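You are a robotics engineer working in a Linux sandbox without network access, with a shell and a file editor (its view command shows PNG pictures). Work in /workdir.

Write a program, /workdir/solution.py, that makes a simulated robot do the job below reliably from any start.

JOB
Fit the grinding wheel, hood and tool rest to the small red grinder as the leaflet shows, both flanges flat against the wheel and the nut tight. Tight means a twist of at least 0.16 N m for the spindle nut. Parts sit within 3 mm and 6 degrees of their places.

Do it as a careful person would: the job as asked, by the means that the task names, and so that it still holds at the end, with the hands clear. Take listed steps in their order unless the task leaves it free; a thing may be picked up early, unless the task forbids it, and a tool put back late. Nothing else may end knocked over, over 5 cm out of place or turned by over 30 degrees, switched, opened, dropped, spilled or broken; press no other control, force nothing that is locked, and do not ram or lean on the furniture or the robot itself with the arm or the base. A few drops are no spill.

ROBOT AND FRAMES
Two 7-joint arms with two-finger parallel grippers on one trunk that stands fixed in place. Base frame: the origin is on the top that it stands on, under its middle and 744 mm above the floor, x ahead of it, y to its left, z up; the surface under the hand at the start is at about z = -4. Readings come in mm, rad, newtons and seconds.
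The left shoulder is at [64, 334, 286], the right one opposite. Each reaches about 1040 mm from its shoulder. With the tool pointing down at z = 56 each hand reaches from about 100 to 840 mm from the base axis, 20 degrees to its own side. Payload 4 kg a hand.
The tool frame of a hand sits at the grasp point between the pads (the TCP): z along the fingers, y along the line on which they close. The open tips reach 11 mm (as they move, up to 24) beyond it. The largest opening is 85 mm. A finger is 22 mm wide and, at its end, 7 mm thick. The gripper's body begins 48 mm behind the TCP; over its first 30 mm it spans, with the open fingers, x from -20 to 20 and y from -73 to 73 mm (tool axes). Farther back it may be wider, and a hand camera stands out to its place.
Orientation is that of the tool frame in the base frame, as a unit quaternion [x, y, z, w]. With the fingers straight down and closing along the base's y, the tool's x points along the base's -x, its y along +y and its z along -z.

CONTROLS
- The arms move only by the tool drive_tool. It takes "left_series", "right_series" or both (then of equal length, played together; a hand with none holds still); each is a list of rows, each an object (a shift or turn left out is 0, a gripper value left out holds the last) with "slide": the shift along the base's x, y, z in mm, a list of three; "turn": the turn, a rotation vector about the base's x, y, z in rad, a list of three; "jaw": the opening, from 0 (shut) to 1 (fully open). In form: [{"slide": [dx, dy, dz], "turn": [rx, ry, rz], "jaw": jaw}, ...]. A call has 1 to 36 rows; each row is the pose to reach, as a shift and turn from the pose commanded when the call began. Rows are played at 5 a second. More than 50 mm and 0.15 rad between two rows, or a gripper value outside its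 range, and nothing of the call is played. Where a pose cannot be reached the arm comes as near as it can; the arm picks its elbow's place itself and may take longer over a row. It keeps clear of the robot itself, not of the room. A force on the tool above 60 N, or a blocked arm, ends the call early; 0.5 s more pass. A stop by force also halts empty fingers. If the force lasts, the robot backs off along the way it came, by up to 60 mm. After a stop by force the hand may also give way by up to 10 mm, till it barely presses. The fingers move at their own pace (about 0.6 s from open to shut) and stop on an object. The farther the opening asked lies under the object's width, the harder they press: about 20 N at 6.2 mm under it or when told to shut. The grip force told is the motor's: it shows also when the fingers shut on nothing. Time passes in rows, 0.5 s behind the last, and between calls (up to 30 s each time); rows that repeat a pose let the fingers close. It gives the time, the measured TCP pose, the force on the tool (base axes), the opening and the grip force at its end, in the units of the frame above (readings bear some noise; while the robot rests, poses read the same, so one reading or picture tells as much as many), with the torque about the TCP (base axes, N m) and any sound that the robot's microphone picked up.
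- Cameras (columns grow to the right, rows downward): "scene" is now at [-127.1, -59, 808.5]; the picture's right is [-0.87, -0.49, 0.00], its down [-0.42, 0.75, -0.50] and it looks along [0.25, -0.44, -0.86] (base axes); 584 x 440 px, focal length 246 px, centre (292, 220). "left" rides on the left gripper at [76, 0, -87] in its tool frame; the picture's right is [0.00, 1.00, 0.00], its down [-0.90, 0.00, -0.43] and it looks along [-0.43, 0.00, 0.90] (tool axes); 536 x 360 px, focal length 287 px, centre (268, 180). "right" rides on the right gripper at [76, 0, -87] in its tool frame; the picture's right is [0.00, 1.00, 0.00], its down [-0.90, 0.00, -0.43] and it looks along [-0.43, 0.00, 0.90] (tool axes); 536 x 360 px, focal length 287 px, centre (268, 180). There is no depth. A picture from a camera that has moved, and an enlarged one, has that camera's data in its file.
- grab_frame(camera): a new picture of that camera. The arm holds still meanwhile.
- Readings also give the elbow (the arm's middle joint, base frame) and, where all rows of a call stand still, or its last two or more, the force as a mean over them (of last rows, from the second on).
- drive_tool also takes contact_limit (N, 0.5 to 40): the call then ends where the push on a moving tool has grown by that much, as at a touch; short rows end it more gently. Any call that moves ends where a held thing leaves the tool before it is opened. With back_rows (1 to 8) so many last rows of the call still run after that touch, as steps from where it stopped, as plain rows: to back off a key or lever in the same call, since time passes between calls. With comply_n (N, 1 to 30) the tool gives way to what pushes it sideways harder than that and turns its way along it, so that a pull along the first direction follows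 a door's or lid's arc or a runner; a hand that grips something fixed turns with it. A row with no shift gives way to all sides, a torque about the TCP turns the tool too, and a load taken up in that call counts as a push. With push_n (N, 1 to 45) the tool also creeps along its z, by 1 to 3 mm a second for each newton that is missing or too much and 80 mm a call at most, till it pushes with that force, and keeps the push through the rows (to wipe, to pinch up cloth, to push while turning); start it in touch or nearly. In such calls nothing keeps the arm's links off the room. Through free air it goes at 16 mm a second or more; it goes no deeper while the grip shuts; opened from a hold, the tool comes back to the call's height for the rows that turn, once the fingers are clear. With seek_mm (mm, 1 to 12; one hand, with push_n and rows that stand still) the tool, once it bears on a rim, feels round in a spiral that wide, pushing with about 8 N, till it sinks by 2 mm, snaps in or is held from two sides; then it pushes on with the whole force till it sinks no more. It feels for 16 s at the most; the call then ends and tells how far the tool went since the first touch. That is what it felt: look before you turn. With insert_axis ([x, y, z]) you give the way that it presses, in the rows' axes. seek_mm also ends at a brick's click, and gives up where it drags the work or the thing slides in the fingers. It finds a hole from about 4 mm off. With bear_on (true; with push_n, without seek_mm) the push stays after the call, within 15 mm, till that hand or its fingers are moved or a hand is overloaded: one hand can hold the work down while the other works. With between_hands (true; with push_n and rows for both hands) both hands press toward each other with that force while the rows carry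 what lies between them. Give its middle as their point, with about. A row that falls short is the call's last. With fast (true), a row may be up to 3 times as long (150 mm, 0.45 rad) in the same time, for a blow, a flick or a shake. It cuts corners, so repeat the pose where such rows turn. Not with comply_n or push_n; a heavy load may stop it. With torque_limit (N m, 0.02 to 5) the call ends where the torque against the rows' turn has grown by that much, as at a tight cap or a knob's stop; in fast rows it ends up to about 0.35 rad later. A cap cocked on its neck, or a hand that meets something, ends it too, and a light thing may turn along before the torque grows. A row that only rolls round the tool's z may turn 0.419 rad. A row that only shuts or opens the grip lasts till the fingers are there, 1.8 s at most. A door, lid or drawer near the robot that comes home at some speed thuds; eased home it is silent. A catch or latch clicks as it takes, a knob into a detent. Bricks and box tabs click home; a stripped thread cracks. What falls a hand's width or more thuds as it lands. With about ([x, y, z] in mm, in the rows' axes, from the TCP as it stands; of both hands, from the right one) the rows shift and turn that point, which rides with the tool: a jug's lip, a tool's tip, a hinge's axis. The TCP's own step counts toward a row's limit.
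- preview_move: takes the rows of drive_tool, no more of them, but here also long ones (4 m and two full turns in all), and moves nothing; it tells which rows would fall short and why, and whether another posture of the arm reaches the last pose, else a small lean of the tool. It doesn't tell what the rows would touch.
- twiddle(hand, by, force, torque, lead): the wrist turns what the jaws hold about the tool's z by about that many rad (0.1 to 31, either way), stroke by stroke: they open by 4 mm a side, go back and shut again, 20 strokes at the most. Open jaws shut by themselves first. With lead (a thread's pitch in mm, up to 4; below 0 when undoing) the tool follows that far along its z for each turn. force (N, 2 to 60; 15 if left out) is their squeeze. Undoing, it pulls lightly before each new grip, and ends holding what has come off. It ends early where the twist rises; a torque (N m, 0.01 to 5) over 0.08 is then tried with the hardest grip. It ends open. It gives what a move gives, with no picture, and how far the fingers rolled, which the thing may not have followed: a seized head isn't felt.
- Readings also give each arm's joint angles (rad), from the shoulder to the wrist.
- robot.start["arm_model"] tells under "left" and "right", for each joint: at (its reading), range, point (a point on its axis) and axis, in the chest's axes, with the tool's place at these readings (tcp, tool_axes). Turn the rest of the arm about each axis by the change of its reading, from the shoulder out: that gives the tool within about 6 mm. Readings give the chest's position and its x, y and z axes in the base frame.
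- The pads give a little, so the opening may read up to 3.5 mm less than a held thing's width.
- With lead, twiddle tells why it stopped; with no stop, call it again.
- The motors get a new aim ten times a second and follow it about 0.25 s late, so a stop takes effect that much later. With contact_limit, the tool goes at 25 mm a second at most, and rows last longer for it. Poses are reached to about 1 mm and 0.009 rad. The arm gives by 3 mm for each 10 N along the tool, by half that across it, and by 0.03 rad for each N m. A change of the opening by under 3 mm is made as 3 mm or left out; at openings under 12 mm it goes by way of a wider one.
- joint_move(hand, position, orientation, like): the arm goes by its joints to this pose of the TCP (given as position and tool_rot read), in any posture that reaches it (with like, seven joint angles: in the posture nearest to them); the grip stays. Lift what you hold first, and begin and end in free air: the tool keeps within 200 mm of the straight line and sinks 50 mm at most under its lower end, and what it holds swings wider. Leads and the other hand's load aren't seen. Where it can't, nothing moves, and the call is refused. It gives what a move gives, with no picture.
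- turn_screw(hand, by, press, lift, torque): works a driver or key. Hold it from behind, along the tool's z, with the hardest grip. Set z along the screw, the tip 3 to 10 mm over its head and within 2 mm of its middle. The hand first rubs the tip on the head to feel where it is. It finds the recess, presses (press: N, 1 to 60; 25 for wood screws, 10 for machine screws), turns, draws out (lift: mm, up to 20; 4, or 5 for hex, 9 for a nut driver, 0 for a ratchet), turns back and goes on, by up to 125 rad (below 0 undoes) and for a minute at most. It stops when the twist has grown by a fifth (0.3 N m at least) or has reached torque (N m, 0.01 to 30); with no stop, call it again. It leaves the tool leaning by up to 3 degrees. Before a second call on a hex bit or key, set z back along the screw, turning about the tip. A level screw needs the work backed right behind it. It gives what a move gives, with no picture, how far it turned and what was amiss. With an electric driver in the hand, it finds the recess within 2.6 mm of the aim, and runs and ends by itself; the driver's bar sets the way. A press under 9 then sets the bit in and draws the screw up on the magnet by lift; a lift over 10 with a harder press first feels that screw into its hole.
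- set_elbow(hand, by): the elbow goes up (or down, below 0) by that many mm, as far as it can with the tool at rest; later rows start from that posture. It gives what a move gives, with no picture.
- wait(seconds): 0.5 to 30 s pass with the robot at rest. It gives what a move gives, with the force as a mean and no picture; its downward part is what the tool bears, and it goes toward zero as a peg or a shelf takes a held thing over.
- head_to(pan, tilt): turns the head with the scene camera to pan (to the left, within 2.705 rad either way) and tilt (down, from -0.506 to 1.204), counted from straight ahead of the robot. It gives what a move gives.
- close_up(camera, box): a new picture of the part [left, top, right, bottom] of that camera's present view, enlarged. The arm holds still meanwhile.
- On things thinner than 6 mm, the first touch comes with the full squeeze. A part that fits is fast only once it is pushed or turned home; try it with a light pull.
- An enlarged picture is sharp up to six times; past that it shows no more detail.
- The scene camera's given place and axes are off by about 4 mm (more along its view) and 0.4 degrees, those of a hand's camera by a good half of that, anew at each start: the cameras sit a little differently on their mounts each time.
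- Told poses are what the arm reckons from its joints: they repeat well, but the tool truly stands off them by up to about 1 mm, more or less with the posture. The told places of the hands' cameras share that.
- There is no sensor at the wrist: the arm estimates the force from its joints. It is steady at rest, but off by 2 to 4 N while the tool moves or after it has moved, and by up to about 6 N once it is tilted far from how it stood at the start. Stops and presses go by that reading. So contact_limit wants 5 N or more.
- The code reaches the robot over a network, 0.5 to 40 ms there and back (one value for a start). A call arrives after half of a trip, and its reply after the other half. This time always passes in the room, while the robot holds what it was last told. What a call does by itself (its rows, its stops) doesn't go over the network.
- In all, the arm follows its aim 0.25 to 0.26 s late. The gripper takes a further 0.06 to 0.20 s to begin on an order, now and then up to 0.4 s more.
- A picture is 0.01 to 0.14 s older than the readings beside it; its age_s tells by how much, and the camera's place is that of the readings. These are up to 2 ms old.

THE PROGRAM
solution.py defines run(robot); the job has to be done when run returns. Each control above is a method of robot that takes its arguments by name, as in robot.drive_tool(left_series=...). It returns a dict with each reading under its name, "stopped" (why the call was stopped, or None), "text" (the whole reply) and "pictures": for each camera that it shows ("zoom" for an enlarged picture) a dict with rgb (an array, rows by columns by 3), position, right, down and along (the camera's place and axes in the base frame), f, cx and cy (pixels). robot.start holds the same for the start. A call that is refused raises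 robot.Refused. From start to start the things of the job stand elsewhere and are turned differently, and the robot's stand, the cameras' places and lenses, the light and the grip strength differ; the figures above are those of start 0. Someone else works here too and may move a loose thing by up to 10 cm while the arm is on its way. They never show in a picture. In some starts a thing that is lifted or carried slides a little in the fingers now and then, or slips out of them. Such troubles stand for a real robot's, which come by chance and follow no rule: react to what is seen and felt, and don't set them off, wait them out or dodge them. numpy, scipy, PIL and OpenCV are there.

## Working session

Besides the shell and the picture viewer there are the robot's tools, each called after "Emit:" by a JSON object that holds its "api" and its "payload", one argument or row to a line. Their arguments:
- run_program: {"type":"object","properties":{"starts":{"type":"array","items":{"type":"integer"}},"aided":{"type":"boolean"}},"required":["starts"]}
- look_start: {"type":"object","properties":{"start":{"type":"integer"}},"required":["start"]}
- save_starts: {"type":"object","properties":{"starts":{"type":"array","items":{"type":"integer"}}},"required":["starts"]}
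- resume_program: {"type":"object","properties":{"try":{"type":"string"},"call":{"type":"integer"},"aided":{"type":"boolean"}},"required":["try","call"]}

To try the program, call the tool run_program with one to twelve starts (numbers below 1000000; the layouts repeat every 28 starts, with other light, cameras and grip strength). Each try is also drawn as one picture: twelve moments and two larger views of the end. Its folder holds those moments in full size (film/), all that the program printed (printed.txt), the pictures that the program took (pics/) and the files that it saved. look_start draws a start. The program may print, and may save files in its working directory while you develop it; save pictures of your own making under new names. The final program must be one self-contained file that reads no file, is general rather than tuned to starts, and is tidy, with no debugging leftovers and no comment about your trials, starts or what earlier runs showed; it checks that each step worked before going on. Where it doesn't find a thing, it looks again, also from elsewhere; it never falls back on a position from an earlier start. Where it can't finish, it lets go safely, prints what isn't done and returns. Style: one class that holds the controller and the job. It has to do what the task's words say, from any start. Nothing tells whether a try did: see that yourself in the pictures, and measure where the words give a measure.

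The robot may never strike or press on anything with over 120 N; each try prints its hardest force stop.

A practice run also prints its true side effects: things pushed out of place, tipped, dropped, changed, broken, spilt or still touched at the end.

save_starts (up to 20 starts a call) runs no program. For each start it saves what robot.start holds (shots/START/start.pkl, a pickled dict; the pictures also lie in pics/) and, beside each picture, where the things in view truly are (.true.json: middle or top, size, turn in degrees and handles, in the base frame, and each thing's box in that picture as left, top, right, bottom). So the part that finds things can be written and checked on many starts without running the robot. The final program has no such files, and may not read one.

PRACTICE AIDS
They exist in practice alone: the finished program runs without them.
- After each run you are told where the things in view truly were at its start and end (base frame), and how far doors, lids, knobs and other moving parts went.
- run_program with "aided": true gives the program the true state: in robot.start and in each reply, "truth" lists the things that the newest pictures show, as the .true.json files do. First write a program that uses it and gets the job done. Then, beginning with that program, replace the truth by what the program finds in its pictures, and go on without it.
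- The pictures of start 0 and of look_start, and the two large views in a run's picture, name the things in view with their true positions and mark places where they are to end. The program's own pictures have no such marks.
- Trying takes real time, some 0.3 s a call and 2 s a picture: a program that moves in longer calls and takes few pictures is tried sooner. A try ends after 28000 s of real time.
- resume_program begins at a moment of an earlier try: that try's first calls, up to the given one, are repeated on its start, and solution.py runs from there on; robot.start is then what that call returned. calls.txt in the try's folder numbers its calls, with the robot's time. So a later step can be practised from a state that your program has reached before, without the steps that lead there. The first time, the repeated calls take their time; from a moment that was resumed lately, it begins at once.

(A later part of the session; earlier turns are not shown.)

```bash
cd /workdir && sed -n 1,400p src/g_job.py
```

```text
# ---------------------------------------------------------------- the job

COARSE, FINE = (5, 3, 2, 1.2, 0.7, 0.4), (2, 1.3, 0.8, 0.5, 0.3, 0.15)
IMPOSSIBLE, REGRASP, GENTLE, TIGHT = 9, 3, 14, 0.16
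READY = shift(360, 0, 120) @ DOWN
Held = collections.namedtuple("Held", "name pose width")


class Trouble(Exception):
    """A step did not work."""


class Stuck(Trouble):
    """The arm does not get where it should."""


class Hopeless(Trouble):
    """No further try would help."""


MISHAPS = (Trouble, ValueError)  # the latter comes from pictures that nothing can be made of


class Fitter:
    """Drives the robot, keeps track of where things are, and does the job."""

    def __init__(self, robot):
        self.robot, self.state = robot, robot.start
        self.hand, self.parked, self.held = HANDS[0], set(), None
        self.aim = {hand: self.tool(hand) for hand in HANDS}
        self.shoulder = {hand: np.array([*robot.start["arm_model"][hand]["point"][0][:2], 0])
                         + robot.start["chest position"] for hand in HANDS}
        self.home = {hand: polar(self.shoulder[hand], self.aim[hand], 0)[0] for hand in HANDS}
        self.lens = {hand: inverse(self.aim[hand]) @ view_of(robot.start["pictures"][hand])["camera"]
                     for hand in HANDS}
        self.mount = {camera: np.eye(4) for camera in (*HANDS, "scene")}
        self.size, self.bench, self.racked = 1.0, -4.0, list(STACK)
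        self.things = {"bench": (BENCH, shift(z=self.bench)), "trunk": (TRUNK, np.eye(4))}
        self.open_room, self.bare, self.blocked, self.regrasps = np.zeros(len(COMPASS)), [], [], []
        for hand in HANDS:
            self.things[hand] = (COLUMN, shift(*self.shoulder[hand][:2]) @ turn(-np.pi / 2 * Y))
            self.note_open([self.shoulder[hand], self.aim[hand][:3, 3], -200 * X])

    # ------------------------------------------------------------ moving

    def call(self, control, **arguments):
        try:
            reply = getattr(self.robot, control)(**arguments)
        except self.robot.Refused as refusal:
            raise Stuck(f"{control} was refused: {refusal}") from refusal
        if "right_position" in reply:
            self.state = reply
        return reply

    def tool(self, hand=None):
        hand = hand or self.hand
        return pose_of(self.state[hand + "_position"], Rotation.from_quat(self.state[hand + "_tool_rot"]).as_matrix())

    def reading(self, name):
        return np.float64(self.state[f"{self.hand}_{name}"])

    def lag(self):
        """The shift and turn by which the tool stands off its aim."""
        return difference(self.aim[self.hand], self.tool())

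    def play(self, poses, opening=None, **feeling):
        """Drives the working hand through the poses. Only a move that feels its way may end early."""
        jaw = {} if opening is None else {"jaw": float(min(opening / FULL_OPENING, 1))}
        for first in range(0, len(poses), 36):
            steps = [difference(self.aim[self.hand], pose) for pose in poses[first:first + 36]]
            steps = [(slide.round(1), spin.round(3)) for slide, spin in steps]  # the robot takes them no finer
            rows = [{"slide": slide.tolist(), "turn": spin.tolist(), **jaw} for slide, spin in steps]
            stopped = self.call("drive_tool", **{self.hand + "_series": rows}, **feeling)["stopped"]
            self.aim[self.hand] = self.tool() if stopped else nudged(self.aim[self.hand], *steps[-1])
            if self.held and abs(self.reading("gripper_width") - self.held.width) > 1.5:
                self.held = self.held._replace(width=self.reading("gripper_width"))
                raise Trouble(f"the {self.held.name} has slipped")
            if stopped and not feeling:
                raise Stuck(stopped)
            if stopped:
                return

    def move(self, goal, step=40, **options):
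        """Drives the working hand to the goal in a straight line, by so many mm a row."""
        start = self.aim[self.hand]
        slide, spin = difference(start, goal)
        count = int(max(np.linalg.norm(slide), 290 * np.linalg.norm(spin)) / step) + 1
        self.play([nudged(start, slide * k / count, spin * k / count) for k in range(1, count + 1)], **options)

    def slide(self, way, **options):
        self.move(nudged(self.aim[self.hand], way), **options)

    def jaw(self, opening):
        self.play([self.aim[self.hand]], opening)

    def by_joints(self, goal, joints):
        stopped = self.call("joint_move", hand=self.hand, position=goal[:3, 3].tolist(),
                            orientation=Rotation.from_matrix(goal[:3, :3]).as_quat().tolist(),
                            like=(joints * JOINT_SIGNS[self.hand]).tolist())["stopped"]
        self.aim[self.hand] = self.tool() if stopped else goal
        if stopped:
            raise Stuck(stopped)

    def posture(self, course):
        """Joint angles for the first pose of a course, with the upper arm not rolled over."""
        joints = strain(self.shoulder[self.hand], np.array([course]))[1][0]
        if abs(joints[2]) > np.pi / 2:
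            joints[:3] = wrap(joints[0] + np.pi), -joints[1], wrap(joints[2] + np.pi)
        return joints

    def right_wrist(self):
        """Turns a wrist that has bent backward over to its usual side, in free air."""
        if self.reading("joint angles")[5] < 0:
            self.slide(max(250 - self.tool()[2, 3], 0) * Z, step=GENTLE)
            self.fold(self.aim[self.hand], self.posture([self.aim[self.hand]]))

    def travel(self, course, opening=None):
        """Takes the working hand up, round its shoulder and down to the first pose of a course."""
        self.right_wrist()
        shoulder, goal, joints = self.shoulder[self.hand], course[0], self.posture(course)
        last_joint = self.reading("joint angles")[6] * JOINT_SIGNS[self.hand][6]
        ends = [(self.aim[self.hand], last_joint), (goal, joints[6])]

        def arc(level, hump, sag, sway, count):
            start, end = (polar(shoulder, shift(z=max(level - pose[2, 3], 0)) @ pose, last) for pose, last in ends)
            values = np.linspace(start, end, count)
            values[:, :3] += np.outer(np.sin(np.linspace(0, np.pi, count)), (sway, -sag * values[:, 1].mean(), hump))
            return [from_polar(shoulder, row) for row in values]

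        shapes = np.array([(level, hump, *bow) for level in np.geomspace(55, 480, 14) for hump in (0, 130)
                           for bow in ((0, 0), (0.25, 0), (-0.3, 0), (0, 0.3), (0, -0.3))])
        arcs = np.array([arc(*shape, 14) for shape in shapes])
        crowding = self.crowding(arcs, hand_balls(self.held.width if self.held else FULL_OPENING) + (0, 0, 0, 6, 15))
        if self.held:
            crowding += self.crowding(shift(z=-12) @ arcs, self.load_balls())
        stretch = strain(shoulder, arcs.reshape(-1, 1, 4, 4))[0].reshape(len(arcs), -1)
        tightest = crowding.max(1).clip(min(crowding[0, [0, -1]].max(), 1))
        best = np.argmin(tightest + crowding.mean(1) + 0.3 * (stretch.mean(1) + stretch.max(1).clip(1))
                         + np.abs(shapes) @ (0.002, 0.002, 0.2, 0.3))
        step = GENTLE if self.held or tightest[best] > 0.8 else 40
        strides = np.linalg.norm([difference(*pair) for pair in itertools.pairwise(arc(*shapes[best], 21))], axis=2)
        poses = arc(*shapes[best], int(20 * (strides * (1, 300)).max() / step) + 2)
        try:
            self.move(poses[0], step)
            self.call("set_elbow", hand=self.hand, by=400)  # an elbow left to one side winds the shoulder up
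            self.play(poses[1:], opening)
            self.arrive(self.posture([poses[-1], *course]))
            self.move(goal, step)
            self.arrive(joints)
        except Stuck:
            self.blocked.append(goal)
            raise

    def arrive(self, joints):
        """Finishes by the joints a move that fell short, unless something is in the way."""
        (slide, spin), force = self.lag(), self.reading("contact_force")
        if np.linalg.norm(force) > 22:
            self.move(nudged(self.tool(), 30 * unit(force)), GENTLE)
            raise Stuck("something is in the hand's way")
        if np.linalg.norm(slide) > 2.2 or np.linalg.norm(spin) > 0.03:
            goal, self.aim[self.hand] = self.aim[self.hand], self.tool()
            self.by_joints(goal, joints)

    def fold(self, goal, joints):
        """Goes through free air by the joints, or in a straight line where the robot finds no such way."""
        try:
            self.by_joints(goal, joints)
        except Stuck:
            self.move(goal)

    def park(self):
        """Folds the working arm up over its column, on the side where it began."""
        base = shift(*self.shoulder[self.hand]) @ turn(self.home[self.hand] * Z)
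        if self.parked or self.aim[self.hand][2, 3] < 300:
            self.travel([base @ READY])
        self.fold(base @ shift(z=UPPER_ARM) @ turn(0.3 * Y) @ shift(z=FOREARM) @ turn(1.8 * Y)
                  @ shift(z=HAND) @ ABOUT_FACE, np.array([self.home[self.hand], 0, 0, 0.3, 0, 1.8, 0]))
        self.parked.add(self.hand)

    def use(self, hand):
        """Makes this hand the working one, with the other out of the way."""
        if hand != self.hand and self.hand not in self.parked:
            self.park()
        self.hand = hand
        if hand in self.parked:
            ready = shift(*self.shoulder[hand]) @ turn(self.home[hand] * Z) @ READY
            self.fold(ready, self.posture([ready]))
            self.parked.remove(hand)

    # ------------------------------------------------------------ keeping clear

    def note_open(self, points, margin=110):
        """Widens the part of the room that is known to be free of walls."""
        self.open_room = np.maximum(self.open_room, (points @ COMPASS.T).max(0) + margin)

    def beyond(self, points):
        """How far points lie outside the open room."""
        return (points @ COMPASS.T - self.open_room).max(-1)

    def room(self, points, enough=np.inf, skip=()):
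        """How far points are from the nearest thing."""
        return functools.reduce(np.minimum, (gaps(*thing, points, enough)
                                             for name, thing in self.things.items() if name not in skip))

    def load_balls(self):
        """Balls that wrap the held part, in the form of the hand's."""
        points = carry(self.held.pose, PARTS[self.held.name].model["edge"][::5, :3])
        return np.column_stack([points, np.full((len(points), 2), 6)])

    def overhung(self):
        """Whether the hand or its load would meet the grinder or the wheel on the way straight up."""
        points = carry(self.tool(), np.vstack([hand_balls(self.held.width), self.load_balls()])[:, :3])
        others = self.things.keys() - {"grinder", "wheel"}
        return self.room(points + np.arange(15, 130, 8)[:, None, None] * Z, skip=others).min() < 0

    def crowding(self, tools, balls, skip=()):
        """A cost for each tool pose, by how near the balls that it carries come to anything."""
        points = balls[:, :3] @ np.swapaxes(tools[..., :3, :3], -1, -2) + tools[..., None, :3, 3]
        radii, wanted = balls[:, 3:].T
        large = radii > 0.4 * radii.max()
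        beyond = self.beyond(points[..., large, :]) + radii[large]
        return (squeeze(self.room(points, radii + wanted, skip) - radii, wanted).max(-1)
                + (beyond.max(-1).clip(0) / 25) ** 2)

    def effort(self, courses, widths, skip=()):
        """The cost of each course for each hand, with the fingers at these openings."""
        courses = np.array(courses)
        balls = np.unique(np.vstack([hand_balls(width) for width in widths]), axis=0)
        crowding = self.crowding(courses, balls, skip).max(1)
        for pose in self.blocked:
            crowding += 3 * np.exp(-(((courses - pose) / (0.4, 0.4, 0.4, 40)) ** 2).sum((2, 3))).max(1)
        return np.array([strain(self.shoulder[hand], courses)[0] + crowding for hand in HANDS])

    def choose(self, costs):
        """Takes up the hand with the cheapest option, and returns that option's number."""
        costs = costs + [[0.4 * (hand in self.parked)] for hand in HANDS]
        side, option = np.unravel_index(costs.argmin(), costs.shape)
        if costs[side, option] > IMPOSSIBLE:
            raise Trouble("neither hand gets there")
        self.use(HANDS[side])
        return option

    # ------------------------------------------------------------ looking

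    def picture(self, camera=None, box=None):
        camera = camera or self.hand
        screens = [thing for name, thing in self.things.items() if name not in ("bench", "trunk")]
        if camera in HANDS:
            screens += [self.things["trunk"], (fingers(self.state[camera + "_gripper_width"]), self.tool(camera))]
        if box is None:
            picture = self.call("grab_frame", camera=camera)["pictures"][camera]
        else:
            picture = self.call("close_up", camera=camera, box=box)["pictures"]["zoom"]
        return dict(view_of(picture, self.mount[camera], screens), source=camera)

    def blank_view(self):
        """The working hand's camera as it stands now, for choosing a close-up without a new picture."""
        return dict(view_of(self.robot.start["pictures"][self.hand]), source=self.hand,
                    camera=self.tool() @ self.lens[self.hand] @ self.mount[self.hand])

    def enlarge(self, view, points, margin):
        """A close-up, from where the view was taken, of these points and margin mm round them."""
        frame = np.array(view["rgb"].shape[1::-1])
        pixels = project(view, points)
        margin *= view["f"] / np.linalg.norm(np.mean(points, 0) - view["camera"][:3, 3])
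        low, high = (pixels.min(0) - margin).clip(0, frame), (pixels.max(0) + margin).clip(0, frame)
        extent = frame * np.clip(((high - low) / frame).max(), 0.2, 1)
        corner = ((low + high - extent) / 2).clip(0, frame - extent)
        return self.picture(view["source"], [int(edge) for edge in (*corner, *(corner + extent))])

    def calibrate(self):
        """Finds how the working hand's camera sits on its mount, from where it sees the fingers."""
        shots = []
        for opening, box in ((30, [148, 160, 388, 320]), (FULL_OPENING, None)):
            self.jaw(opening)
            view = dict(self.picture(box=box), screens=())
            shots.append((view, fingers(self.reading("gripper_width")), self.tool()))

        def mount(values):
            return shift(*values[:3]) @ turn_about(110 * Z, values[3:])

        def attempt(guess):
            values, counts = fit(lambda trial: [(dict(view, camera=view["camera"] @ guess @ mount(trial)), *rest)
                                                for view, *rest in shots], (3, 3, 4, 0.002, 0.002, 0.004), (3, *FINE))
            return share(counts), guess @ mount(values)

        guesses = [shift(z=along) for along in (-4, 4)]
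        self.mount[self.hand] = self.mount[self.hand] @ best_of(map(attempt, guesses))[1]

    def look_at(self, points, distance, earlier=(), lowest=0):
        """Brings a hand camera to where it sees the points, away from the earlier views if it can."""
        target = np.mean(points, 0)
        ways = [(0, 0)] + list(itertools.product((0.3, 0.6), np.arange(8) * np.pi / 4))
        cameras = np.array([shift(*target) @ turn(bearing * Z) @ turn(tilt * Y) @ shift(z=distance)
                            @ turn(spin * Z) @ DOWN @ turn(-0.08 * X)
                            for tilt, bearing in ways for spin in np.arange(12) * np.pi / 6])
        eyes, tools = cameras[:, :3, 3], cameras @ inverse(self.lens[self.hand])
        unseen = np.repeat([np.any([hidden(model, carry(inverse(pose), points), carry(inverse(pose), eye))
                                    for model, pose in self.things.values()], 0).mean() for eye in eyes[::12]], 12)
        costs = self.effort(tools[:, None], [FULL_OPENING]) + 3 * unseen + 3 * (1 - unit(eyes - target)[:, 2])
        costs += 1 + tools[:, 2, 2] + ((lowest - tools[:, 2, 3]).clip(0) / 15) ** 2
        costs += [0.1 * np.linalg.norm(tools[:, :3, 0] - self.aim[hand][:3, 0], axis=1) for hand in HANDS]
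        for view in earlier:
            costs += 2 * np.exp(8 * (unit(eyes - target) @ unit(view["camera"][:3, 3] - target) - 1))
        self.travel([tools[self.choose(costs)]], FULL_OPENING)
        view = self.picture()
        self.bare.append(bare_places(view, self.bench))
        return view

    def views_of(self, places, distance):
        """Yields views of the bench at these places, as far as a hand gets there."""
        views = []
        for place in places:
            centre = np.array([*place[:2], self.bench + 30])
            try:
                views.append(self.look_at(circle(centre, distance / 4), distance, views, self.bench + distance - 110))
            except Trouble:
                continue
            yield views[-1], centre

    def members(self, name):
        if name == "rack":
            return [(RACK, ALONE)] + [(PARTS[part].model, in_rack(part)) for part in self.racked]
        return [({"grinder": GRINDER, "leaflet": LEAFLET}.get(name) or PARTS[name].model, ALONE)]

    def spot(self, name, view, centre, radius):
        """Searches a view for a thing that stands upright, and checks the likely places in close-ups.
        Returns the poses that hold, each after its score, the best first."""
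        lifts, degrees, slack = {
            "grinder": ([shift(z=SPINDLE_HEIGHT) @ shift(x=75)], range(0, 360, 5), 6),
            "leaflet": ([sized(0.94), ALONE, sized(1.06)], range(-150, -29, 4), 8),
            "rack": ([ALONE], range(0, 360, 4), 5)}[name]
        stances = [shift(z=self.bench) @ turn(np.radians(angle) * Z) @ sized(self.size) @ lift
                   for angle in degrees for lift in lifts]
        members, spread = self.members(name), (5, 5, 3 * (name == "leaflet"), 0, 0, 0.1, 0.03 * (name != "rack"))
        view = dict(view, screens=[screen for screen in view["screens"] if screen[0] is not members[0][0]])
        guesses, found = search(view, members, stances, self.bench, slack, centre, radius), []
        for score, pose in guesses:
            if score > max(0.25, 0.7 * guesses[0][0]):
                pose = refine([view], members, pose, spread, (1.5 * slack, slack, *COARSE[1:4]))[1]
                zoom = self.enlarge(view, carry(pose, members[0][0]["edge"][:, :3]), 20)
                confirmed, pose = refine([zoom], members, pose, spread, COARSE[1:])
                confirmed -= ((size_of(pose) - 1) / 0.2) ** 4
                if confirmed > 0.4 + 0.15 * (name == "leaflet"):
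                    found.append((confirmed + 0.5 * score, pose))
        return ranked(found)

    def note(self, name, pose):
        """Records where a thing is, and with it the things that go with it."""
        model = self.members(name)[0][0]
        self.things[name] = (model, pose)
        self.note_open(carry(pose, model["edge"][:, :3]), 110 if upright(pose) and name not in STACK else 15)
        if name == "rack":
            self.things.update({part: (PARTS[part].model, pose @ in_rack(part)) for part in self.racked})
        if name == "hood" and upright(pose) and pose[2, 3] < self.bench + 80:
            socket = carry(pose, (0, SOCKET_Y, -45))
            self.things["holder"] = (HOLDER, shift(*socket[:2], self.bench) @ turn(heading(pose) * Z)
                                     @ sized(self.size) @ shift(x=50))
        if name == "grinder":
            self.size = size_of(pose)
            self.bench = pose[2, 3] - SPINDLE_HEIGHT * self.size
            self.things["bench"] = (BENCH, shift(z=self.bench))

    def find(self, name, places):
        """Looks for the grinder or the rack round each of the places in turn."""
        for view, centre in self.views_of(places, 440):
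            for _, pose in self.spot(name, view, centre, 330):
                return self.note(name, pose)
        raise Hopeless(f"the {name} is not to be found")

    def close_look(self, name, view, rough):
        """Fits a part in a close-up; it lies near the first of the rough poses, but any way round.
        Returns the best pose's resemblance, the close-up and the likely poses."""
        model, members = PARTS[name].model, self.members(name)
        middle, span = carry(rough[0], model["middle"]), np.linalg.norm(model["half"])
        zoom = dict(self.enlarge(view, [middle], 1.1 * span + 15), screens=())

        def fitted(guess, lean, blur):
            pose = refine([zoom], members, guess, (5, 5, 10, lean, lean, 0.2, 0), np.geomspace(blur, 0.25, 7))[1]
            return evidence(support(zoom, model, pose)), pose

        fits = []
        for tumbled in (False, True):
            stances = [shift(z=middle[2]) @ turn(angle * Z) @ attitude @ sized(self.size) @ shift(*-model["middle"])
                       for attitude in attitudes(name, tumbled) for angle in np.arange(16) * np.pi / 8]
            found = search(zoom, members, stances, middle[2], span / 12, middle, 0.4 * span + 8, keep=8)
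            fits += [fitted(guess, 0.2 * tumbled, span / 12) for guess in rough[:3] + [pose for _, pose in found]]
        for rocking in (0.25, 0.12):
            fits += [fitted(turn_about(carry(pose, model["middle"]), lean) @ pose, 0.2, span / 25)
                     for _, pose in distinct(fits, 2) for lean in circle(0, rocking)[::2]]
        poses = [pose for _, pose in distinct(fits, 6)]
        return resemblance(zoom, model, poses[0]), zoom, poses

    def second_look(self, name, zoom, poses):
        """Checks the poses from a close-up from another side. Returns the best one's resemblance, and it."""
        model = PARTS[name].model
        view = self.look_at(carry(poses[0], model["edge"][::7, :3]), 200 + np.linalg.norm(model["half"]), [zoom])
        _, other, more = self.close_look(name, view, poses)
        both, eyes = [zoom, other], np.array([zoom["camera"][:3, 3], other["camera"][:3, 3]])
        rays = np.array([carry(pose, model["middle"]) for pose in (poses[0], more[0])]) - eyes
```

```bash
cd /workdir && sed -n 400,690p src/g_job.py
```

```text
        rays = np.array([carry(pose, model["middle"]) for pose in (poses[0], more[0])]) - eyes
        crossing = eyes[0] + rays[0] * np.linalg.lstsq(rays.T, eyes[1] - eyes[0], rcond=None)[0][0]
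        moved = [nudged(pose, crossing - carry(pose, model["middle"])) for pose in poses + more]
        best = best_of(triangulate(both, model, pose) for pose in poses[:2] + more[:2] + moved)
        if name == "tool rest" and upright(best[2]):  # it cannot stand with a slight lean
            erect = shift(*best[2][:3, 3]) @ turn(heading(best[2]) * Z) @ sized(self.size)
            best = triangulate(both, model, erect, 1e-7)
        return best[1:]

    def locate(self, name, places, likely=()):
        """Looks for a part round each of the places in turn, and measures it from two sides."""
        model, members = PARTS[name].model, self.members(name)
        span = np.linalg.norm(model["half"])
        distance, tried = min(12 * span + 30, 440), np.zeros((0, 3))
        stances = [shift(z=self.bench + 5) @ turn(angle * Z) @ sized(self.size) @ standing(model, attitude)
                   for attitude in attitudes(name) for angle in np.arange(0, 2 * np.pi, 2 / np.sqrt(span))]
        for view, centre in self.views_of(places, distance):
            found = search(view, members, stances, self.bench, 0.43 * np.sqrt(span), centre, 0.75 * distance, 60)
            guesses, looks = [*likely, *(pose for score, pose in found if score > 0.65 * found[0][0])], []
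            while guesses and len(looks) < 6:
                middles = np.array([carry(pose, model["middle"]) for pose in guesses])
                near = np.linalg.norm(middles - middles[0], axis=1) < 0.6 * span
                if (np.linalg.norm(tried - middles[0], axis=1) < 0.6 * span).sum() < 3:
                    looks.append(self.close_look(name, view, list(itertools.compress(guesses, near))))
                    tried = np.vstack([tried, middles[0]])
                guesses = list(itertools.compress(guesses, ~near))
            for confirmed, zoom, poses in ranked(looks)[:3]:
                with contextlib.suppress(Trouble):
                    if confirmed > 0.55:
                        confirmed, pose = self.second_look(name, zoom, poses)
                        if confirmed > 0.63:
                            return self.note(name, pose)
        raise Hopeless(f"the {name} is not to be found")

    def head_views(self):
        """Yields views of the bench from the head, each with the place that it looks at."""
        for swing in (0.7, 0):
            self.call("head_to", pan=0.7 * self.robot.start["head pan, tilt"][0] + swing, tilt=0.75)
            view = self.picture("scene")
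            yield view, on_level(view, view["centre"], 150)

    def find_leaflets(self, views, radius):
        """Keeps the arms clear, from now on, of every place where these views show a leaflet."""
        found = [entry for view, centre in views for entry in self.spot("leaflet", view, centre, radius)]
        for _, pose in distinct(found, 3, 300, np.inf):
            self.things[f"leaflet at {pose[:2, 3].round()}"] = (LEAFLET, pose)
            self.note_open(carry(pose, [(-130, 0, 0), (130, 0, 0)]))

    def measure_grinder(self):
        """Measures the grinder's place and the kit's size from three sides, and its height by touch."""
        views = []
        for _ in range(3):
            pose = self.things["grinder"][1]
            views.append(self.look_at(carry(pose, WORKPLACE), 250, views[::2]))
            views.append(self.enlarge(views[-1], carry(pose, [(-30, 0, 0), (SPINDLE_END, 0, 0)]), 30))
            confirmed, pose = refine(views, [(GRINDER, ALONE)], pose, (3, 3, 2, 0, 0, 0.03, 0.02), (3, *FINE))
            self.note("grinder", pose)
        if confirmed < 0.35:
            raise Trouble("the grinder does not look as it should")
        pose = nudged(pose, self.feel_spindle() * Z)
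        self.note("grinder", refine(views, [(GRINDER, ALONE)], pose, (3, 3, 0, 0, 0, 0.03, 0.02), FINE)[1])

    def feel_spindle(self):
        """Touches the spindle with shut fingers, and tells how much higher it is than it seemed."""
        top = self.at_grinder(40, 0, SPINDLE_RADIUS)
        tools = [top @ turn(angle * Z) @ DOWN @ shift(z=-tip_reach(0)) for angle in np.arange(8) * np.pi / 4]
        courses = [tool @ APPROACH[1:] for tool in tools]
        above, touching = course = courses[self.choose(self.effort(shift(z=5) @ courses, [0]))]
        self.travel(course, 0)
        self.move(nudged(touching, 7 * Z))
        self.slide(-18 * Z, step=2, contact_limit=6)
        rise = self.tool()[2, 3] - touching[2, 3]
        self.move(above)
        if abs(rise) > 6:
            raise Trouble("the spindle is not where it seemed to be")
        return rise

    def at_grinder(self, x=0.0, y=0.0, z=0.0):
        """The pose of a place on the grinder that is given at the kit's nominal size."""
        return rigid(self.things["grinder"][1] @ shift(x, y, z))

    def round_grinder(self, side):
        """Places to look at, first those on this side along the spindle."""
        return [self.at_grinder(side * x - 40, y)[:3, 3]
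                for x, y in ((310, 20), (310, 20), (-310, 20), (560, 0), (0, 200), (0, -200), (-560, 0), (310, 20))]

    def prepare(self):
        """Measures the hands' cameras and folds the arms out of the way."""
        for self.hand in HANDS:
            self.calibrate()
            self.parked.clear()
            self.park()
        self.parked.update(HANDS)

    def survey(self):
        """Finds the things of the job, beginning where the head looked at the start."""
        head = view_of(self.robot.start["pictures"]["scene"])
        gaze = on_level(head, head["centre"], self.bench)
        self.find_leaflets(self.head_views(), 520)
        for _ in range(3):
            try:
                self.find("grinder", [gaze, gaze] + [(300, y) for y in (0, -400, 400, -650, 650)])
                behind = self.at_grinder(30, 150)[:3, 3]
                if not any(model is LEAFLET and np.linalg.norm(pose[:3, 3] - behind) < 350
                           for model, pose in self.things.values()):
                    self.find_leaflets(self.views_of([behind, behind], 480), 260)
                self.measure_grinder()
                self.locate("hood", self.round_grinder(-1))
                self.locate("tool rest", [self.things["hood"][1][:3, 3], *self.round_grinder(-1)])
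                return self.find("rack", self.round_grinder(1))
            except MISHAPS as trouble:
                print(trouble)
        raise Trouble("the kit is not all there")

    # ------------------------------------------------------------ planning

    def way_in(self, name):
        """A part's seat, the direction from which it comes, and how far out it meets its spindle or socket."""
        part = PARTS[name]
        seat = self.at_grinder(*part.seat)
        if name not in STACK:
            return seat, Z, PEG_DEPTH * self.size
        return seat, seat[:3, 0], (SPINDLE_END - part.faces[0] - part.seat[0]) * self.size

    def round_spindle(self, angle):
        return self.at_grinder() @ turn(angle * X) @ inverse(self.at_grinder())

    def on_spindle(self, pose, overhang=8):
        """Whether a part's middle lies on the spindle's axis, and no farther than this beyond its end."""
        x, y, z = carry(inverse(self.things["grinder"][1]), pose[:3, 3])
        return x < SPINDLE_END + overhang and np.hypot(y, z) < 8

    def stages(self, name):
        """How a part is moved off its seat where its way in begins, and where it ends."""
        _, way, gate = self.way_in(name)
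        start = shift(*(gate + (14 if name in STACK else 25)) * way)
        if name != "nut":
            return np.array([start, ALONE])
        end = shift(*(THREAD_START - PARTS[name].seat[0]) * self.size * way)
        return np.array([start, end, self.round_spindle(-0.6) @ end])

    def ease(self, name, poses, ways, before=ALONE[None], after=ALONE[None]):
        """The cost of a course of the tool, by hand, by pose of the part and by grasp."""
        courses = before @ poses[:, None, None] @ np.array([way.tool for way in ways])[:, None] @ after
        slant, widths = 1 + courses[..., 2, 2], np.array([way.width for way in ways])
        costs = np.full((len(HANDS), len(poses), len(ways)), np.inf)
        for width in set(widths):
            some = (slant.max(-1) < 0.75) & (widths == width)
            if some.any():
                costs[:, some] = self.effort(courses[some], (width, width + PLAY), [name])
        return np.where(costs < IMPOSSIBLE, costs + 3 * slant.mean(-1), np.inf)

    def resting_poses(self, name, near, stances=()):
        """Poses in which a part can be left on bare places of the bench; in steady attitudes, if none are given."""
        model, bare = PARTS[name].model, np.vstack(self.bare)
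        if not len(bare):
            raise Trouble("the bench has no bare place")
        places = bare[:, :3] * (1, 1, 0) + self.bench * Z
        free = np.min([bare[:, 3], self.room(places + 10 * Z, skip=("bench", name)),
                       self.room(places + 10 * Z, skip=self.things.keys() - {"trunk", *HANDS}) - 35], 0)
        costs = (squeeze(free - 0.7 * model["half"].max(), 80) + (self.beyond(places) / 150 + 2).clip(0) ** 2
                 + np.linalg.norm([places - near, places - self.at_grinder()[:3, 3]], axis=2).sum(0) / 600)
        poses = []
        for _ in range(5):
            place = places[costs.argmin()]
            costs = costs + 2 * (np.linalg.norm(places - place, axis=1) < 100)
            poses += [shift(*place) @ turn(angle * Z) @ rigid(sized(self.size) @ standing(model, attitude))
                      for attitude in stances or attitudes(name)[:{"hood": 3, "tool rest": 5}.get(name, 1)]
                      for angle in np.arange(8) * np.pi / 4]
        return np.array(poses)

    def plan(self, name):
        """The easiest way to take a part to its seat, or else to a pose from which it can get there."""
        ways, starts = grasps(name, self.size), likenesses(name, self.things[name][1])
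        goals = np.array([self.way_in(name)[0] @ turn(roll * X) for roll in (ROLLS if name in STACK else [0])])
        own = np.add.outer([0.4 * (hand in self.parked) for hand in HANDS], [way.cost for way in ways])[:, None]
        take = self.ease(name, starts, ways, after=APPROACH) + own
        if name in self.racked:  # it already faces the way that it is to go on
            take[:, starts[:, :3, 0] @ starts[0, :3, 0] < 0] += 2
        put = self.ease(name, goals, ways, before=self.stages(name))
        costs = take.min(1, keepdims=True) + put
        final = np.isfinite(costs).any()
        if not final:
            goals = self.resting_poses(name, starts[0, :3, 3])
            between = np.hstack([self.ease(name, some, ways, after=APPROACH[::2]) for some in np.split(goals, 10)])
            onward = put.min(1, keepdims=True)
            for _ in range(3):
                remaining = (between + own + onward).min((0, 2))[:, None] + REGRASP
                onward = np.minimum(onward, (between + remaining).min(1, keepdims=True))
            repeats = [2 * self.regrasps.count((name, way.width)) for way in ways]
            costs = take.min(1, keepdims=True) + between + remaining + repeats
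        side, goal, way = np.unravel_index(costs.argmin(), costs.shape)
        if np.isinf(costs.min()):
            raise Trouble(f"neither hand can take the {name} to its place")
        return Plan(HANDS[side], ways[way], starts[take[side, :, way].argmin()], goals[goal], final)

    # ------------------------------------------------------------ taking and leaving a part

    def sight(self, name, pose, spread, axes=np.eye(3)):
        """Looks closely at a part that should be near this pose, and returns its pose."""
        model, pose = PARTS[name].model, rigid(pose) @ sized(self.size)
        zoom = self.enlarge(self.blank_view(), carry(pose, model["edge"][:, :3]), 14)
        confirmed, pose = best_of(refine([zoom], [(model, ALONE)], pose, spread, blurs, axes)
                                  for blurs in ((3, *FINE), FINE[2:]))
        if confirmed < 0.4:
            raise Trouble(f"the {name} is not where it should be")
        self.things[name] = (model, pose)
        return pose

    def grip(self, width):
        """Shuts the fingers on a part of this width, and anew a little higher where they catch what it lies in."""
        self.jaw(0)
        for _ in range(3):
            if self.reading("gripper_width") > width + 1.5:
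                self.jaw(width + PLAY)
                self.slide(1.5 * Z)
                self.jaw(0)
        return self.reading("gripper_width")

    def take(self, name, plan):
        """Goes to a part, looks at it on the way down, grips it and lifts it clear."""
        self.use(plan.hand)
        pose, grasp = plan.start, plan.grasp
        self.travel(pose @ grasp.tool @ APPROACH, FULL_OPENING)
        spread = (3, 3, 0, 0, 0, 0.04, 0.004) if name in self.racked else (2, 2, 0.2, 0.005, 0.005, 0.04, 0)
        for _ in range(2):
            pose = self.sight(name, pose, spread)
            self.move(rigid(pose) @ grasp.tool @ APPROACH[1], opening=grasp.width + PLAY)
        goal = rigid(pose) @ grasp.tool
        self.move(goal, contact_limit=8)
        if np.linalg.norm(difference(self.tool(), goal)[0]) > 2.5:
            self.blocked.append(goal)
            raise Trouble(f"the fingers do not get round the {name}")
        width = self.grip(grasp.width)
        if abs(width - grasp.width) > min(4, 0.7 * grasp.width):
            raise Trouble(f"the fingers missed the {name}")
        held = inverse(self.tool()) @ pose
        self.held = Held(name, shift(y=inverse(grasp.tool)[1, 3] - held[1, 3]) @ held, width)
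        self.forget(name)
        if self.on_spindle(pose) and name in STACK:
            self.slide(difference(pose, self.stages(name)[0] @ self.way_in(name)[0])[0], step=4)
        elif name == "hood" and upright(pose):
            self.slide(32 * unit(pose[:3, 2]), step=8)
        elif pose[2, 3] < self.bench + 70 and self.overhung():
            self.move(goal @ APPROACH[0], step=8)
        else:
            self.slide(32 * Z, step=8)

    def forget(self, name):
        """Strikes a part off the map, and returns its last pose."""
        self.racked = [part for part in self.racked if part != name]
        return self.things.pop(name)[1]

    def set_down(self, goal):
        """Brings the held part to a pose on the bench."""
        tool = goal @ inverse(rigid(self.held.pose))
        self.travel([shift(z=30) @ tool, tool])
        self.move(shift(z=-4) @ tool, step=2, contact_limit=7)

    def lay_aside(self):
        """Brings the held part to the bench: in a steady attitude if the hand can, or else as it hangs."""
        name, pose, width = self.held
        for stances in ([], [self.tool() @ rigid(pose), DOWN @ rigid(pose)]):
            goals = self.resting_poses(name, self.tool()[:3, 3], stances)
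            costs = self.ease(name, goals, [Grasp(inverse(rigid(pose)), width, 0)], after=APPROACH)
            if np.isfinite(costs[HANDS.index(self.hand)]).any():
                return self.set_down(goals[costs[HANDS.index(self.hand)].argmin()])
        raise Trouble(f"there is no room for the {name}")

    def let_go(self):
        """Opens the fingers a little and draws the hand back along them."""
        if self.held:
            self.things[self.held.name] = (PARTS[self.held.name].model, self.tool() @ self.held.pose)
            self.held = None
        self.move(self.tool())
        self.jaw(self.reading("gripper_width") + PLAY)
        self.move(self.aim[self.hand] @ APPROACH[1], step=10)

    def free_hand(self):
        """Leaves what the hand still holds where it cannot fall, and draws the hand back."""
        for _ in range(3):
            try:
                if self.held and self.reading("gripper_width") > 1 and not (
                        self.held.name in STACK and self.on_spindle(self.tool() @ self.held.pose, overhang=1)):
                    self.lay_aside()
                return self.let_go()
            except Trouble as trouble:
                print(trouble)

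    def clear_away(self, name):
        """Takes a part off the spindle again, and leaves it on the bench."""
```

```bash
cd /workdir && cat tmp/quiet.py; cat mk.sh; ls runs | tail -70 | tr '\n' ' '; ls runs/069_start2* | head -20; cat dev.py | head -60
```

```text
print = lambda *a: (P('PRINT', *a), builtins.print(*a) if 'not fitted' in str(a[0]) or 'twist' in str(a[0]) else 0)
#!/bin/bash
cd /workdir; if [ "$1" = final ]; then cat src/[a-z]_*.py > solution.py; else cat src/[a-z]_*.py hook.py $1 > solution.py; fi; python -m py_compile solution.py && (python -m pyflakes solution.py 2>/dev/null | head; wc -l solution.py)
063_start163 063_start164 063_start165 063_start166 063_start167 063_start168 064_start155 064_start160 064_start162 064_start165 065_start200 065_start201 065_start202 065_start203 065_start204 065_start205 065_start206 065_start207 065_start208 065_start209 065_start210 065_start211 066_start208 067_start208 068_start170 068_start171 068_start172 068_start173 068_start174 068_start208 069_start212 069_start213 069_start214 069_start215 069_start216 069_start217 069_start218 069_start219 069_start220 069_start221 069_start222 069_start223 070_start224 070_start225 070_start226 070_start227 070_start228 070_start229 070_start231 070_start232 070_start234 070_start235 070_start250 070_start251 071_start230 071_start233 071_start236 071_start237 071_start238 071_start239 071_start240 071_start241 072_start242 072_start243 072_start244 072_start245 072_start246 072_start247 072_start248 072_start249 runs/069_start212:
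calls.txt
film
film.png
pics
printed.txt
solution.py

runs/069_start213:
calls.txt
film
film.png
pics
printed.txt
solution.py

runs/069_start214:
calls.txt
film
film.png
import glob,pickle,cv2,numpy as np
from mont import mont
from scipy.spatial.transform import Rotation as Rot
np.set_printoptions(suppress=True,precision=2,linewidth=160)
def load(pat):
    out=[]
    for f in sorted(glob.glob(pat)):
        P=pickle.load(open(f,'rb')); P['rgb']=cv2.imdecode(P.pop('png'),1); P['file']=f
        c=P['cam']
        if c!='scene':
            P['tp']=np.array(P['state'][c+'_position']); P['tR']=Rot.from_quat(P['state'][c+'_tool_rot']).as_matrix(); P['w']=P['state'][c+'_gripper_width']
        out.append(P)
    return out
def bgr(P,g=1.0): return np.ascontiguousarray((255*(P['rgb'][:,:,::-1]/255.)**g).astype(np.uint8))
def _ray(P,uv):
    d=P['along']+((uv[0]-P['cx'])*P['right']+(uv[1]-P['cy'])*P['down'])/P['f']; return d/np.linalg.norm(d)
def tri(*obs):
    A=np.zeros((3,3)); b=np.zeros(3)
    for P,uv in obs:
        d=_ray(P,uv); M=np.eye(3)-np.outer(d,d); A+=M; b+=M@P['position']
    return np.linalg.solve(A,b)
def onplane(P,uv,X,n):
    d=_ray(P,uv); n=np.array(n,float); return P['position']+d*((np.array(X)-P['position'])@n)/(d@n)
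def loadpic(f):
    import json
    P={k:np.array(v) if isinstance(v,list) else v for k,v in json.load(open(f+'.json')).items()}
    P['rgb']=cv2.imread(f+'.png')[:,:,::-1].copy(); return P
import os
for _f in sorted(glob.glob('/workdir/src/[a-g]_*.py')): exec(compile(open(_f).read(),_f,'exec'))
def overlay(view,items,k=1.5,g=.8):
    im=cv2.resize(bgr(view,g),None,fx=k,fy=k,interpolation=cv2.INTER_CUBIC)
    for model,pose in items:
        f=probe(view,model,pose,.5)
        if not f: continue
        ok=(f['weights']*(np.abs(f['offsets'])<max(1,.25*f['zoom']))).max(1)
        for p,o in zip(f['pixels'],ok):
            cv2.circle(im,tuple(((p*k-.5)*16).astype(int)),18,(0,255,0) if o>.4 else (255,0,255),-1,cv2.LINE_AA,4)
    return im
import inspect,re
from scipy.spatial import cKDTree
def _same(view,model,pose,pts):
    allp=outline(dict(model,solid=[]),carry(inverse(pose),view['camera'][:3,3]))[0]
    d,i=cKDTree(allp).query(pts)
    return np.where((d<.02)[:,None],allp[i],pts)
_s=open('/workdir/src/d_vision.py').read(); _s=_s[_s.index('def fit('):_s.index('def support(')]
_s=_s.replace('def fit(','def fitd(').replace('carry(pose, found["points"])','carry(pose,_same(view,_,pose,found["points"]))')
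exec(_s)
```

```bash
cd /workdir && cat src/d_vision.py
```

```text
# ---------------------------------------------------------------- pictures

def view_of(picture, mount=np.eye(4), screens=()):
    """A picture with its camera's pose. Screens are (model, pose) pairs that hide things in it."""
    axes = np.column_stack([picture["right"], picture["down"], picture["along"]])
    camera = pose_of(picture["position"], Rotation.from_matrix(axes).as_matrix())
    rgb = np.asarray(picture["rgb"], np.float32)
    return {"camera": camera @ mount, "f": picture["f"], "centre": np.array([picture["cx"], picture["cy"]]),
            "rgb": rgb, "tone": np.log(cv2.GaussianBlur(rgb, (0, 0), 0.6) + 0.5 * rgb.mean() + 1),
            "screens": list(screens)}


def to_pixels(view, local):
    return view["centre"] + view["f"] * local[..., :2] / np.maximum(local[..., 2:], 1.0)


def project(view, points):
    return to_pixels(view, carry(inverse(view["camera"]), points))


def on_level(view, pixels, z):
    """Where the rays through pixels meet the level plane at z."""
    flat = (np.asarray(pixels, float) - view["centre"]) / view["f"]
    rays = np.concatenate([flat, np.ones_like(flat[..., :1])], -1) @ view["camera"][:3, :3].T
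    eye = view["camera"][:3, 3]
    return eye + rays * (z - eye[2]) / np.minimum(rays[..., 2:], -1e-3)


def in_sight(view, points, skip=None):
    pixels = project(view, points)
    seen = ((pixels > 2) & (pixels < np.array(view["rgb"].shape[1::-1]) - 2)).all(-1)
    for model, pose in view["screens"]:
        if model is not skip:
            back = inverse(pose)
            seen[seen] = ~hidden(model, carry(back, points[seen]), carry(back, view["camera"][:3, 3]))
    return seen


def seen_edges(view, model, pose):
    points, tangents = outline(model, carry(inverse(pose), view["camera"][:3, 3]))
    seen = in_sight(view, carry(pose, points), skip=model)
    return points[seen], tangents[seen]


def sample(image, pixels):
    """Bilinear samples at a two-dimensional array of pixel places."""
    grid = np.asarray(pixels, np.float32) - 0.5
    return cv2.remap(image, grid[..., 0], grid[..., 1], cv2.INTER_LINEAR, borderMode=cv2.BORDER_REPLICATE)


def probe(view, model, pose, reach):
    """The picture's edges that lie within reach of each seen edge point, across it."""
    points, tangents = seen_edges(view, model, pose)
    if len(points) < 3:
        return None
    local = inverse(view["camera"]) @ pose
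    pixels = to_pixels(view, carry(local, points))
    along = unit(to_pixels(view, carry(local, points + 0.1 * tangents)) - pixels)
    normals = np.stack([-along[:, 1], along[:, 0]], 1)
    zoom = view["f"] / np.median(carry(local, points)[:, 2])
    half = int(np.clip(reach * zoom, 2, 60)) + 3
    steps = np.arange(-half, half + 1.0)
    across = pixels[:, None] + steps[:, None] * normals[:, None]
    strips = [np.mean([sample(view["tone"], across + (k + j) * along[:, None]) for j in (-0.5, 0.5)], 0)
              for k in (-2, 0, 2)]
    slopes = np.array([strip[:, 2:] - strip[:, :-2] for strip in strips])
    mean = slopes.mean(0)
    strength = np.sqrt(np.maximum((mean ** 2).sum(-1) - 1.5 * slopes.var(0).sum(-1), 0))
    before, middle, after = strength[:, :-2], strength[:, 1:-1], strength[:, 2:]
    peak = (middle > before) & (middle >= after)
    offsets = steps[2:-2] + peak * 0.5 * (before - after) / np.minimum(before - 2 * middle + after, -1e-9)
    halo = cv2.dilate(middle.astype(np.float32), np.ones((1, 7), np.uint8))
    weights = peak * middle ** 2 / (middle ** 2 + 0.07 ** 2) * (middle > 0.3 * halo)
    return {"points": points, "pixels": pixels, "normals": normals,
            "offsets": offsets, "weights": weights, "zoom": zoom}


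def fit(scene, spread, blurs):
    """Adjusts parameters till the edges of scene(parameters), a list of (view, model, pose), lie on
    the pictures' edges. The parameters start at 0 and are expected within about their spread; blurs
    are the distances over which edges attract, stage by stage. Returns the parameters and, for each
    entry of the scene, the numbers of edge points that are confirmed and that are in sight."""
    spread = np.asarray(spread, float)
    values = np.zeros(len(spread))

    def misses(trial):
        return [((project(view, carry(pose, found["points"])) - found["pixels"]) * found["normals"]).sum(1)
                for (view, _, pose), found in zip(scene(trial), probes) if found]

    for blur in blurs:
        probes = [probe(view, model, pose, 3 * blur) for view, model, pose in scene(values)]
        live = [found for found in probes if found]
        if not live:
            break
        rates = [np.stack(columns, 1) / 1e-3
                 for columns in zip(*(misses(values + 1e-3 * step) for step in np.diag(spread)))]
        change = np.zeros(len(spread))
        for _ in range(8):
            matrix, pull = np.eye(len(spread)), -values / spread
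            for found, rate in zip(live, rates):
                sigma = max(0.7, blur * found["zoom"])
                odds = found["weights"] * np.exp(-0.5 * ((found["offsets"] - (rate @ change)[:, None]) / sigma) ** 2)
                total = odds.sum(1) + 1e-9
                weight = total / (total + 0.15) / sigma ** 2
                matrix += rate.T @ (rate * weight[:, None])
                pull += rate.T @ (weight * (odds * found["offsets"]).sum(1) / total)
            change = np.linalg.solve(matrix, pull)
        values = values + change * spread
    return values, np.array([support(*entry) for entry in scene(values)])


def support(view, model, pose):
    """The numbers of edge points that the picture confirms, and that are in sight."""
    found = probe(view, model, pose, 0.5)
    if not found:
        return 0.0, 0
    near = np.abs(found["offsets"]) < max(1.0, 0.25 * found["zoom"])
    return (found["weights"] * near).max(1).sum(), len(near)


def share(counts):
    confirmed, in_view = np.reshape(counts, (-1, 2)).sum(0)
    return confirmed / (in_view + 5)


def evidence(counts):
    """How much speaks for a pose: the more edges are in sight and confirmed, the more."""
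    return np.sum(np.dot(counts, (1, -0.4)))


def resemblance(view, model, pose):
    """How well, from 0 to 1, a picture shows a part's contour all round, with its colour inside."""
    found = probe(view, model, pose, 1.5)
    if not found:
        return 0
    camera = inverse(pose) @ view["camera"]
    eye, aside = camera[:3, 3], found["normals"] @ camera[:3, :2].T
    inward = sum(side * hidden(model, 2 * (found["points"] + 0.8 * side * aside) - eye, eye) for side in (-1, 1))
    tones = sample(view["tone"], project(view, carry(pose, [found["points"] + 1.5 * inward[:, None] * aside])))[0]
    hues, own = tones @ [(1, -1), (0, 2), (-1, -1)], np.array(HUES[COATS[int(model["paint"][0, 3])]])
    expected = np.outer((hues @ own / (own @ own)).clip(1, 2.2), own)
    discolour = np.linalg.norm(hues - expected, axis=1) / (0.5 + 0.3 * np.linalg.norm(own))
    edged = (found["weights"] * (np.abs(found["offsets"]) < max(1.5, 0.8 * found["zoom"]))).max(1) > 0.3
    shown = (edged * np.exp(-discolour ** 4))[inward != 0]
    spots = np.linalg.svd(found["pixels"] - found["pixels"].mean(0), full_matrices=False)[0]
    sectors = np.floor(np.arctan2(*((spots - spots.min(0)) / np.ptp(spots, axis=0) - 0.5)[inward != 0].T) * 8 / np.pi)
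    return sum(shown[sectors == sector].mean() for sector in set(sectors)) / max(len(set(sectors)), 13)


def ranked(results):
    """Results that begin with their score, the best first."""
    return sorted(results, key=lambda result: -result[0])


def best_of(results):
    return ranked(results)[0]


def distinct(results, keep, apart=np.inf, unlike=0.6):
    """The best of some (score, pose) pairs, without those that lie near a better one and are turned like it."""
    best = []
    for score, pose in ranked(results):
        if len(best) < keep and all(np.linalg.norm(pose[:3, 3] - other[:3, 3]) > apart
                                    or np.linalg.norm(pose[:3, :3] - other[:3, :3]) > unlike for _, other in best):
            best.append((score, pose))
    return best


def refine(views, members, pose, spread, blurs, axes=np.eye(3)):
    """Fits the pose of a thing whose members are (model, pose) pairs. The spread is that of its shift and
    its turn along the axes, and of its size. Returns the share of its edges that is confirmed, and the pose."""
    def placed(values):
        return nudged(pose, axes @ values[:3], axes @ values[3:6]) @ sized(1 + values[6])

    values, counts = fit(lambda trial: [(view, model, placed(trial) @ local)
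                                        for view in views for model, local in members],
                         np.maximum(spread, 1e-7), blurs)
    return share(counts), placed(values)


def triangulate(views, model, pose, lean=0.1):
    """Fits a pose in two views whose rays may miss each other a little.
    Returns a score for it, the lesser resemblance, and the pose."""
    skew = unit(np.cross(*(pose[:3, 3] - view["camera"][:3, 3] for view in views)))

    def scene(trial):
        return [(view, model, nudged(pose, trial[:3] + miss * trial[6] * skew, trial[3:6]))
                for view, miss in zip(views, (1, 0))]

    values, counts = fit(scene, (5, 5, 10, lean, lean, 0.1, 1), np.geomspace(3, 0.25, 6))
    likeness = min(resemblance(*entry) for entry in scene(values))
    return evidence(counts) + 120 * likeness, likeness, scene(values)[1][2]


def cue_maps(view, slack, bench):
    """Maps of where edges of eight directions lie within slack pixels, followed by one for each tint."""
    tone = view["tone"]
    across, down = cv2.Sobel(tone, -1, 1, 0) / 4, cv2.Sobel(tone, -1, 0, 1) / 4
    spot = cv2.getStructuringElement(cv2.MORPH_ELLIPSE, (2 * int(slack) + 1,) * 2)
    maps = []
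    for cos, sin in ((np.cos(angle), np.sin(angle)) for angle in np.arange(8) * np.pi / 8):
        slope = (np.linalg.norm(across * cos + down * sin, axis=2)
                 - 1.5 * np.linalg.norm(down * cos - across * sin, axis=2)).clip(0)
        near = cv2.GaussianBlur(cv2.dilate(slope ** 2 / (slope ** 2 + 0.08 ** 2), spot), (0, 0), slack / 2)
        maps.append(near - 0.8 * cv2.blur(near, (int(12 * slack),) * 2))
    grid = np.stack(np.meshgrid(np.arange(4, tone.shape[1], 8), np.arange(4, tone.shape[0], 8)), -1)
    ground = on_level(view, grid, bench + 36)
    clear = in_sight(view, ground)
    close = clear & (np.linalg.norm((ground - view["camera"][:3, 3])[..., :2], axis=-1) < 600)
    ground_tone = np.median(tone[4::8, 4::8][close | ~close.any()], 0)
    maps += [cv2.GaussianBlur(((tone - ground_tone) @ tint).clip(0, 1), (0, 0), slack / 2) - 0.3
             for tint in TINTS.values()]
    corners = cv2.cornerMinEigenVal(tone.mean(2), int(5 * slack))
    maps.append((corners / 0.002).clip(0, 1) - 0.3)
    maps = np.array(maps, np.float32) * cv2.resize(clear.astype(np.float32), tone.shape[1::-1])
    maps[:, [0, -1]] = 0
    return maps


def cues(view, members, pose, count=70):
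    """Points of a thing in the base frame, each with the number of the map that should show it."""
    edges, paints = [], []
    for model, local in members:
        placed = pose @ local
        points, tangents = outline(model, carry(inverse(placed), view["camera"][:3, 3]))
        along = project(view, carry(placed, points + 0.1 * tangents)) - project(view, carry(placed, points))
        direction = np.round(np.arctan2(along[:, 0], -along[:, 1]) * 8 / np.pi) % 8
        edges.append(np.column_stack([carry(placed, points), direction]))
        paints.append(np.column_stack([carry(placed, model["paint"][:, :3]), model["paint"][:, 3] + 8]))
    edges = np.vstack(edges)
    return edges[np.linspace(0, len(edges) - 1, count).astype(int)], np.vstack(paints)


def search(view, members, stances, bench, slack, centre, radius, keep=5):
    """The likeliest poses of a thing that stands within radius of centre in one of the stances, which
    are its poses at x = y = 0. Slack is the search's grain in mm."""
    eye, height = view["camera"][:3, 3], view["rgb"].shape[0]
    zoom = view["f"] / np.linalg.norm(eye - (*centre[:2], bench))
    slack = max(slack, 1.5 / zoom)
    maps = cue_maps(view, slack * zoom, bench)
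    maps = maps.reshape(-1, maps.shape[2])
    back = inverse(view["camera"])
    tiles = int(np.ceil(4 * radius / (eye[2] - bench)))
    strips = np.array_split(np.arange(-radius, radius + 1, 1.2 * slack), tiles)
    found = []
    for xs, ys in itertools.product(strips, repeat=2):
        places = np.stack(np.meshgrid(xs + centre[0], ys + centre[1], [0.0]), -1).reshape(-1, 3)
        places = places[np.linalg.norm(places[:, :2] - centre[:2], axis=1) <= radius]
        places = places[in_sight(dict(view, screens=()), places + bench * Z)][:32000]
        if not len(places):
            continue
        middle = places.mean(0)
        offsets = ((places - middle) @ back[:3, :3].T).astype(np.float32)
        for stance in stances:
            edges, paints = cues(view, members, shift(*middle) @ stance)
            rows = np.vstack([edges, paints])
            weights = np.r_[np.full(len(edges), 1 / len(edges)), np.full(len(paints), 0.5 / len(paints))]
            x, y, z = offsets.T[:, :, None] + carry(back, rows[:, :3]).T[:, None].astype(np.float32)
            scale = np.float32(view["f"]) / np.maximum(z, 1)
            across = x * scale + np.float32(view["centre"][0] - 0.5)
            down = (y * scale + np.float32(view["centre"][1] - 0.5)).clip(0, height - 1)
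            scores = cv2.remap(maps, across, down + (height * rows[:, 3]).astype(np.float32),
                               cv2.INTER_NEAREST) @ weights.astype(np.float32)
            found.append((scores.max(), shift(*places[scores.argmax()]) @ stance))
    return distinct(found, keep, 4 * slack)


def bare_places(view, bench):
    """Places round which the view shows nothing but the bench, each with the radius that is free."""
    span = np.arange(-300, 301, 5)
    grid = np.stack(np.meshgrid(span, span, [0]), -1)[:, :, 0] + on_level(view, view["centre"], bench)
    seen, tone = in_sight(dict(view, screens=()), grid), sample(view["tone"], project(view, grid))
    light = tone.mean(-1)
    hue = tone - light[..., None]
    plain = (seen & (np.linalg.norm(hue - np.median(hue[seen], 0), axis=-1) < 0.09)
             & (np.abs(light - cv2.blur(light, (5, 5))) < 0.1) & (np.abs(light - np.median(light[seen])) < 0.4))
    free = 5 * cv2.distanceTransform(np.pad(plain, 1).astype(np.uint8), cv2.DIST_L2, 3)[1:-1:6, 1:-1:6]
    return np.column_stack([grid[::6, ::6][free > 45], free[free > 45]])
```

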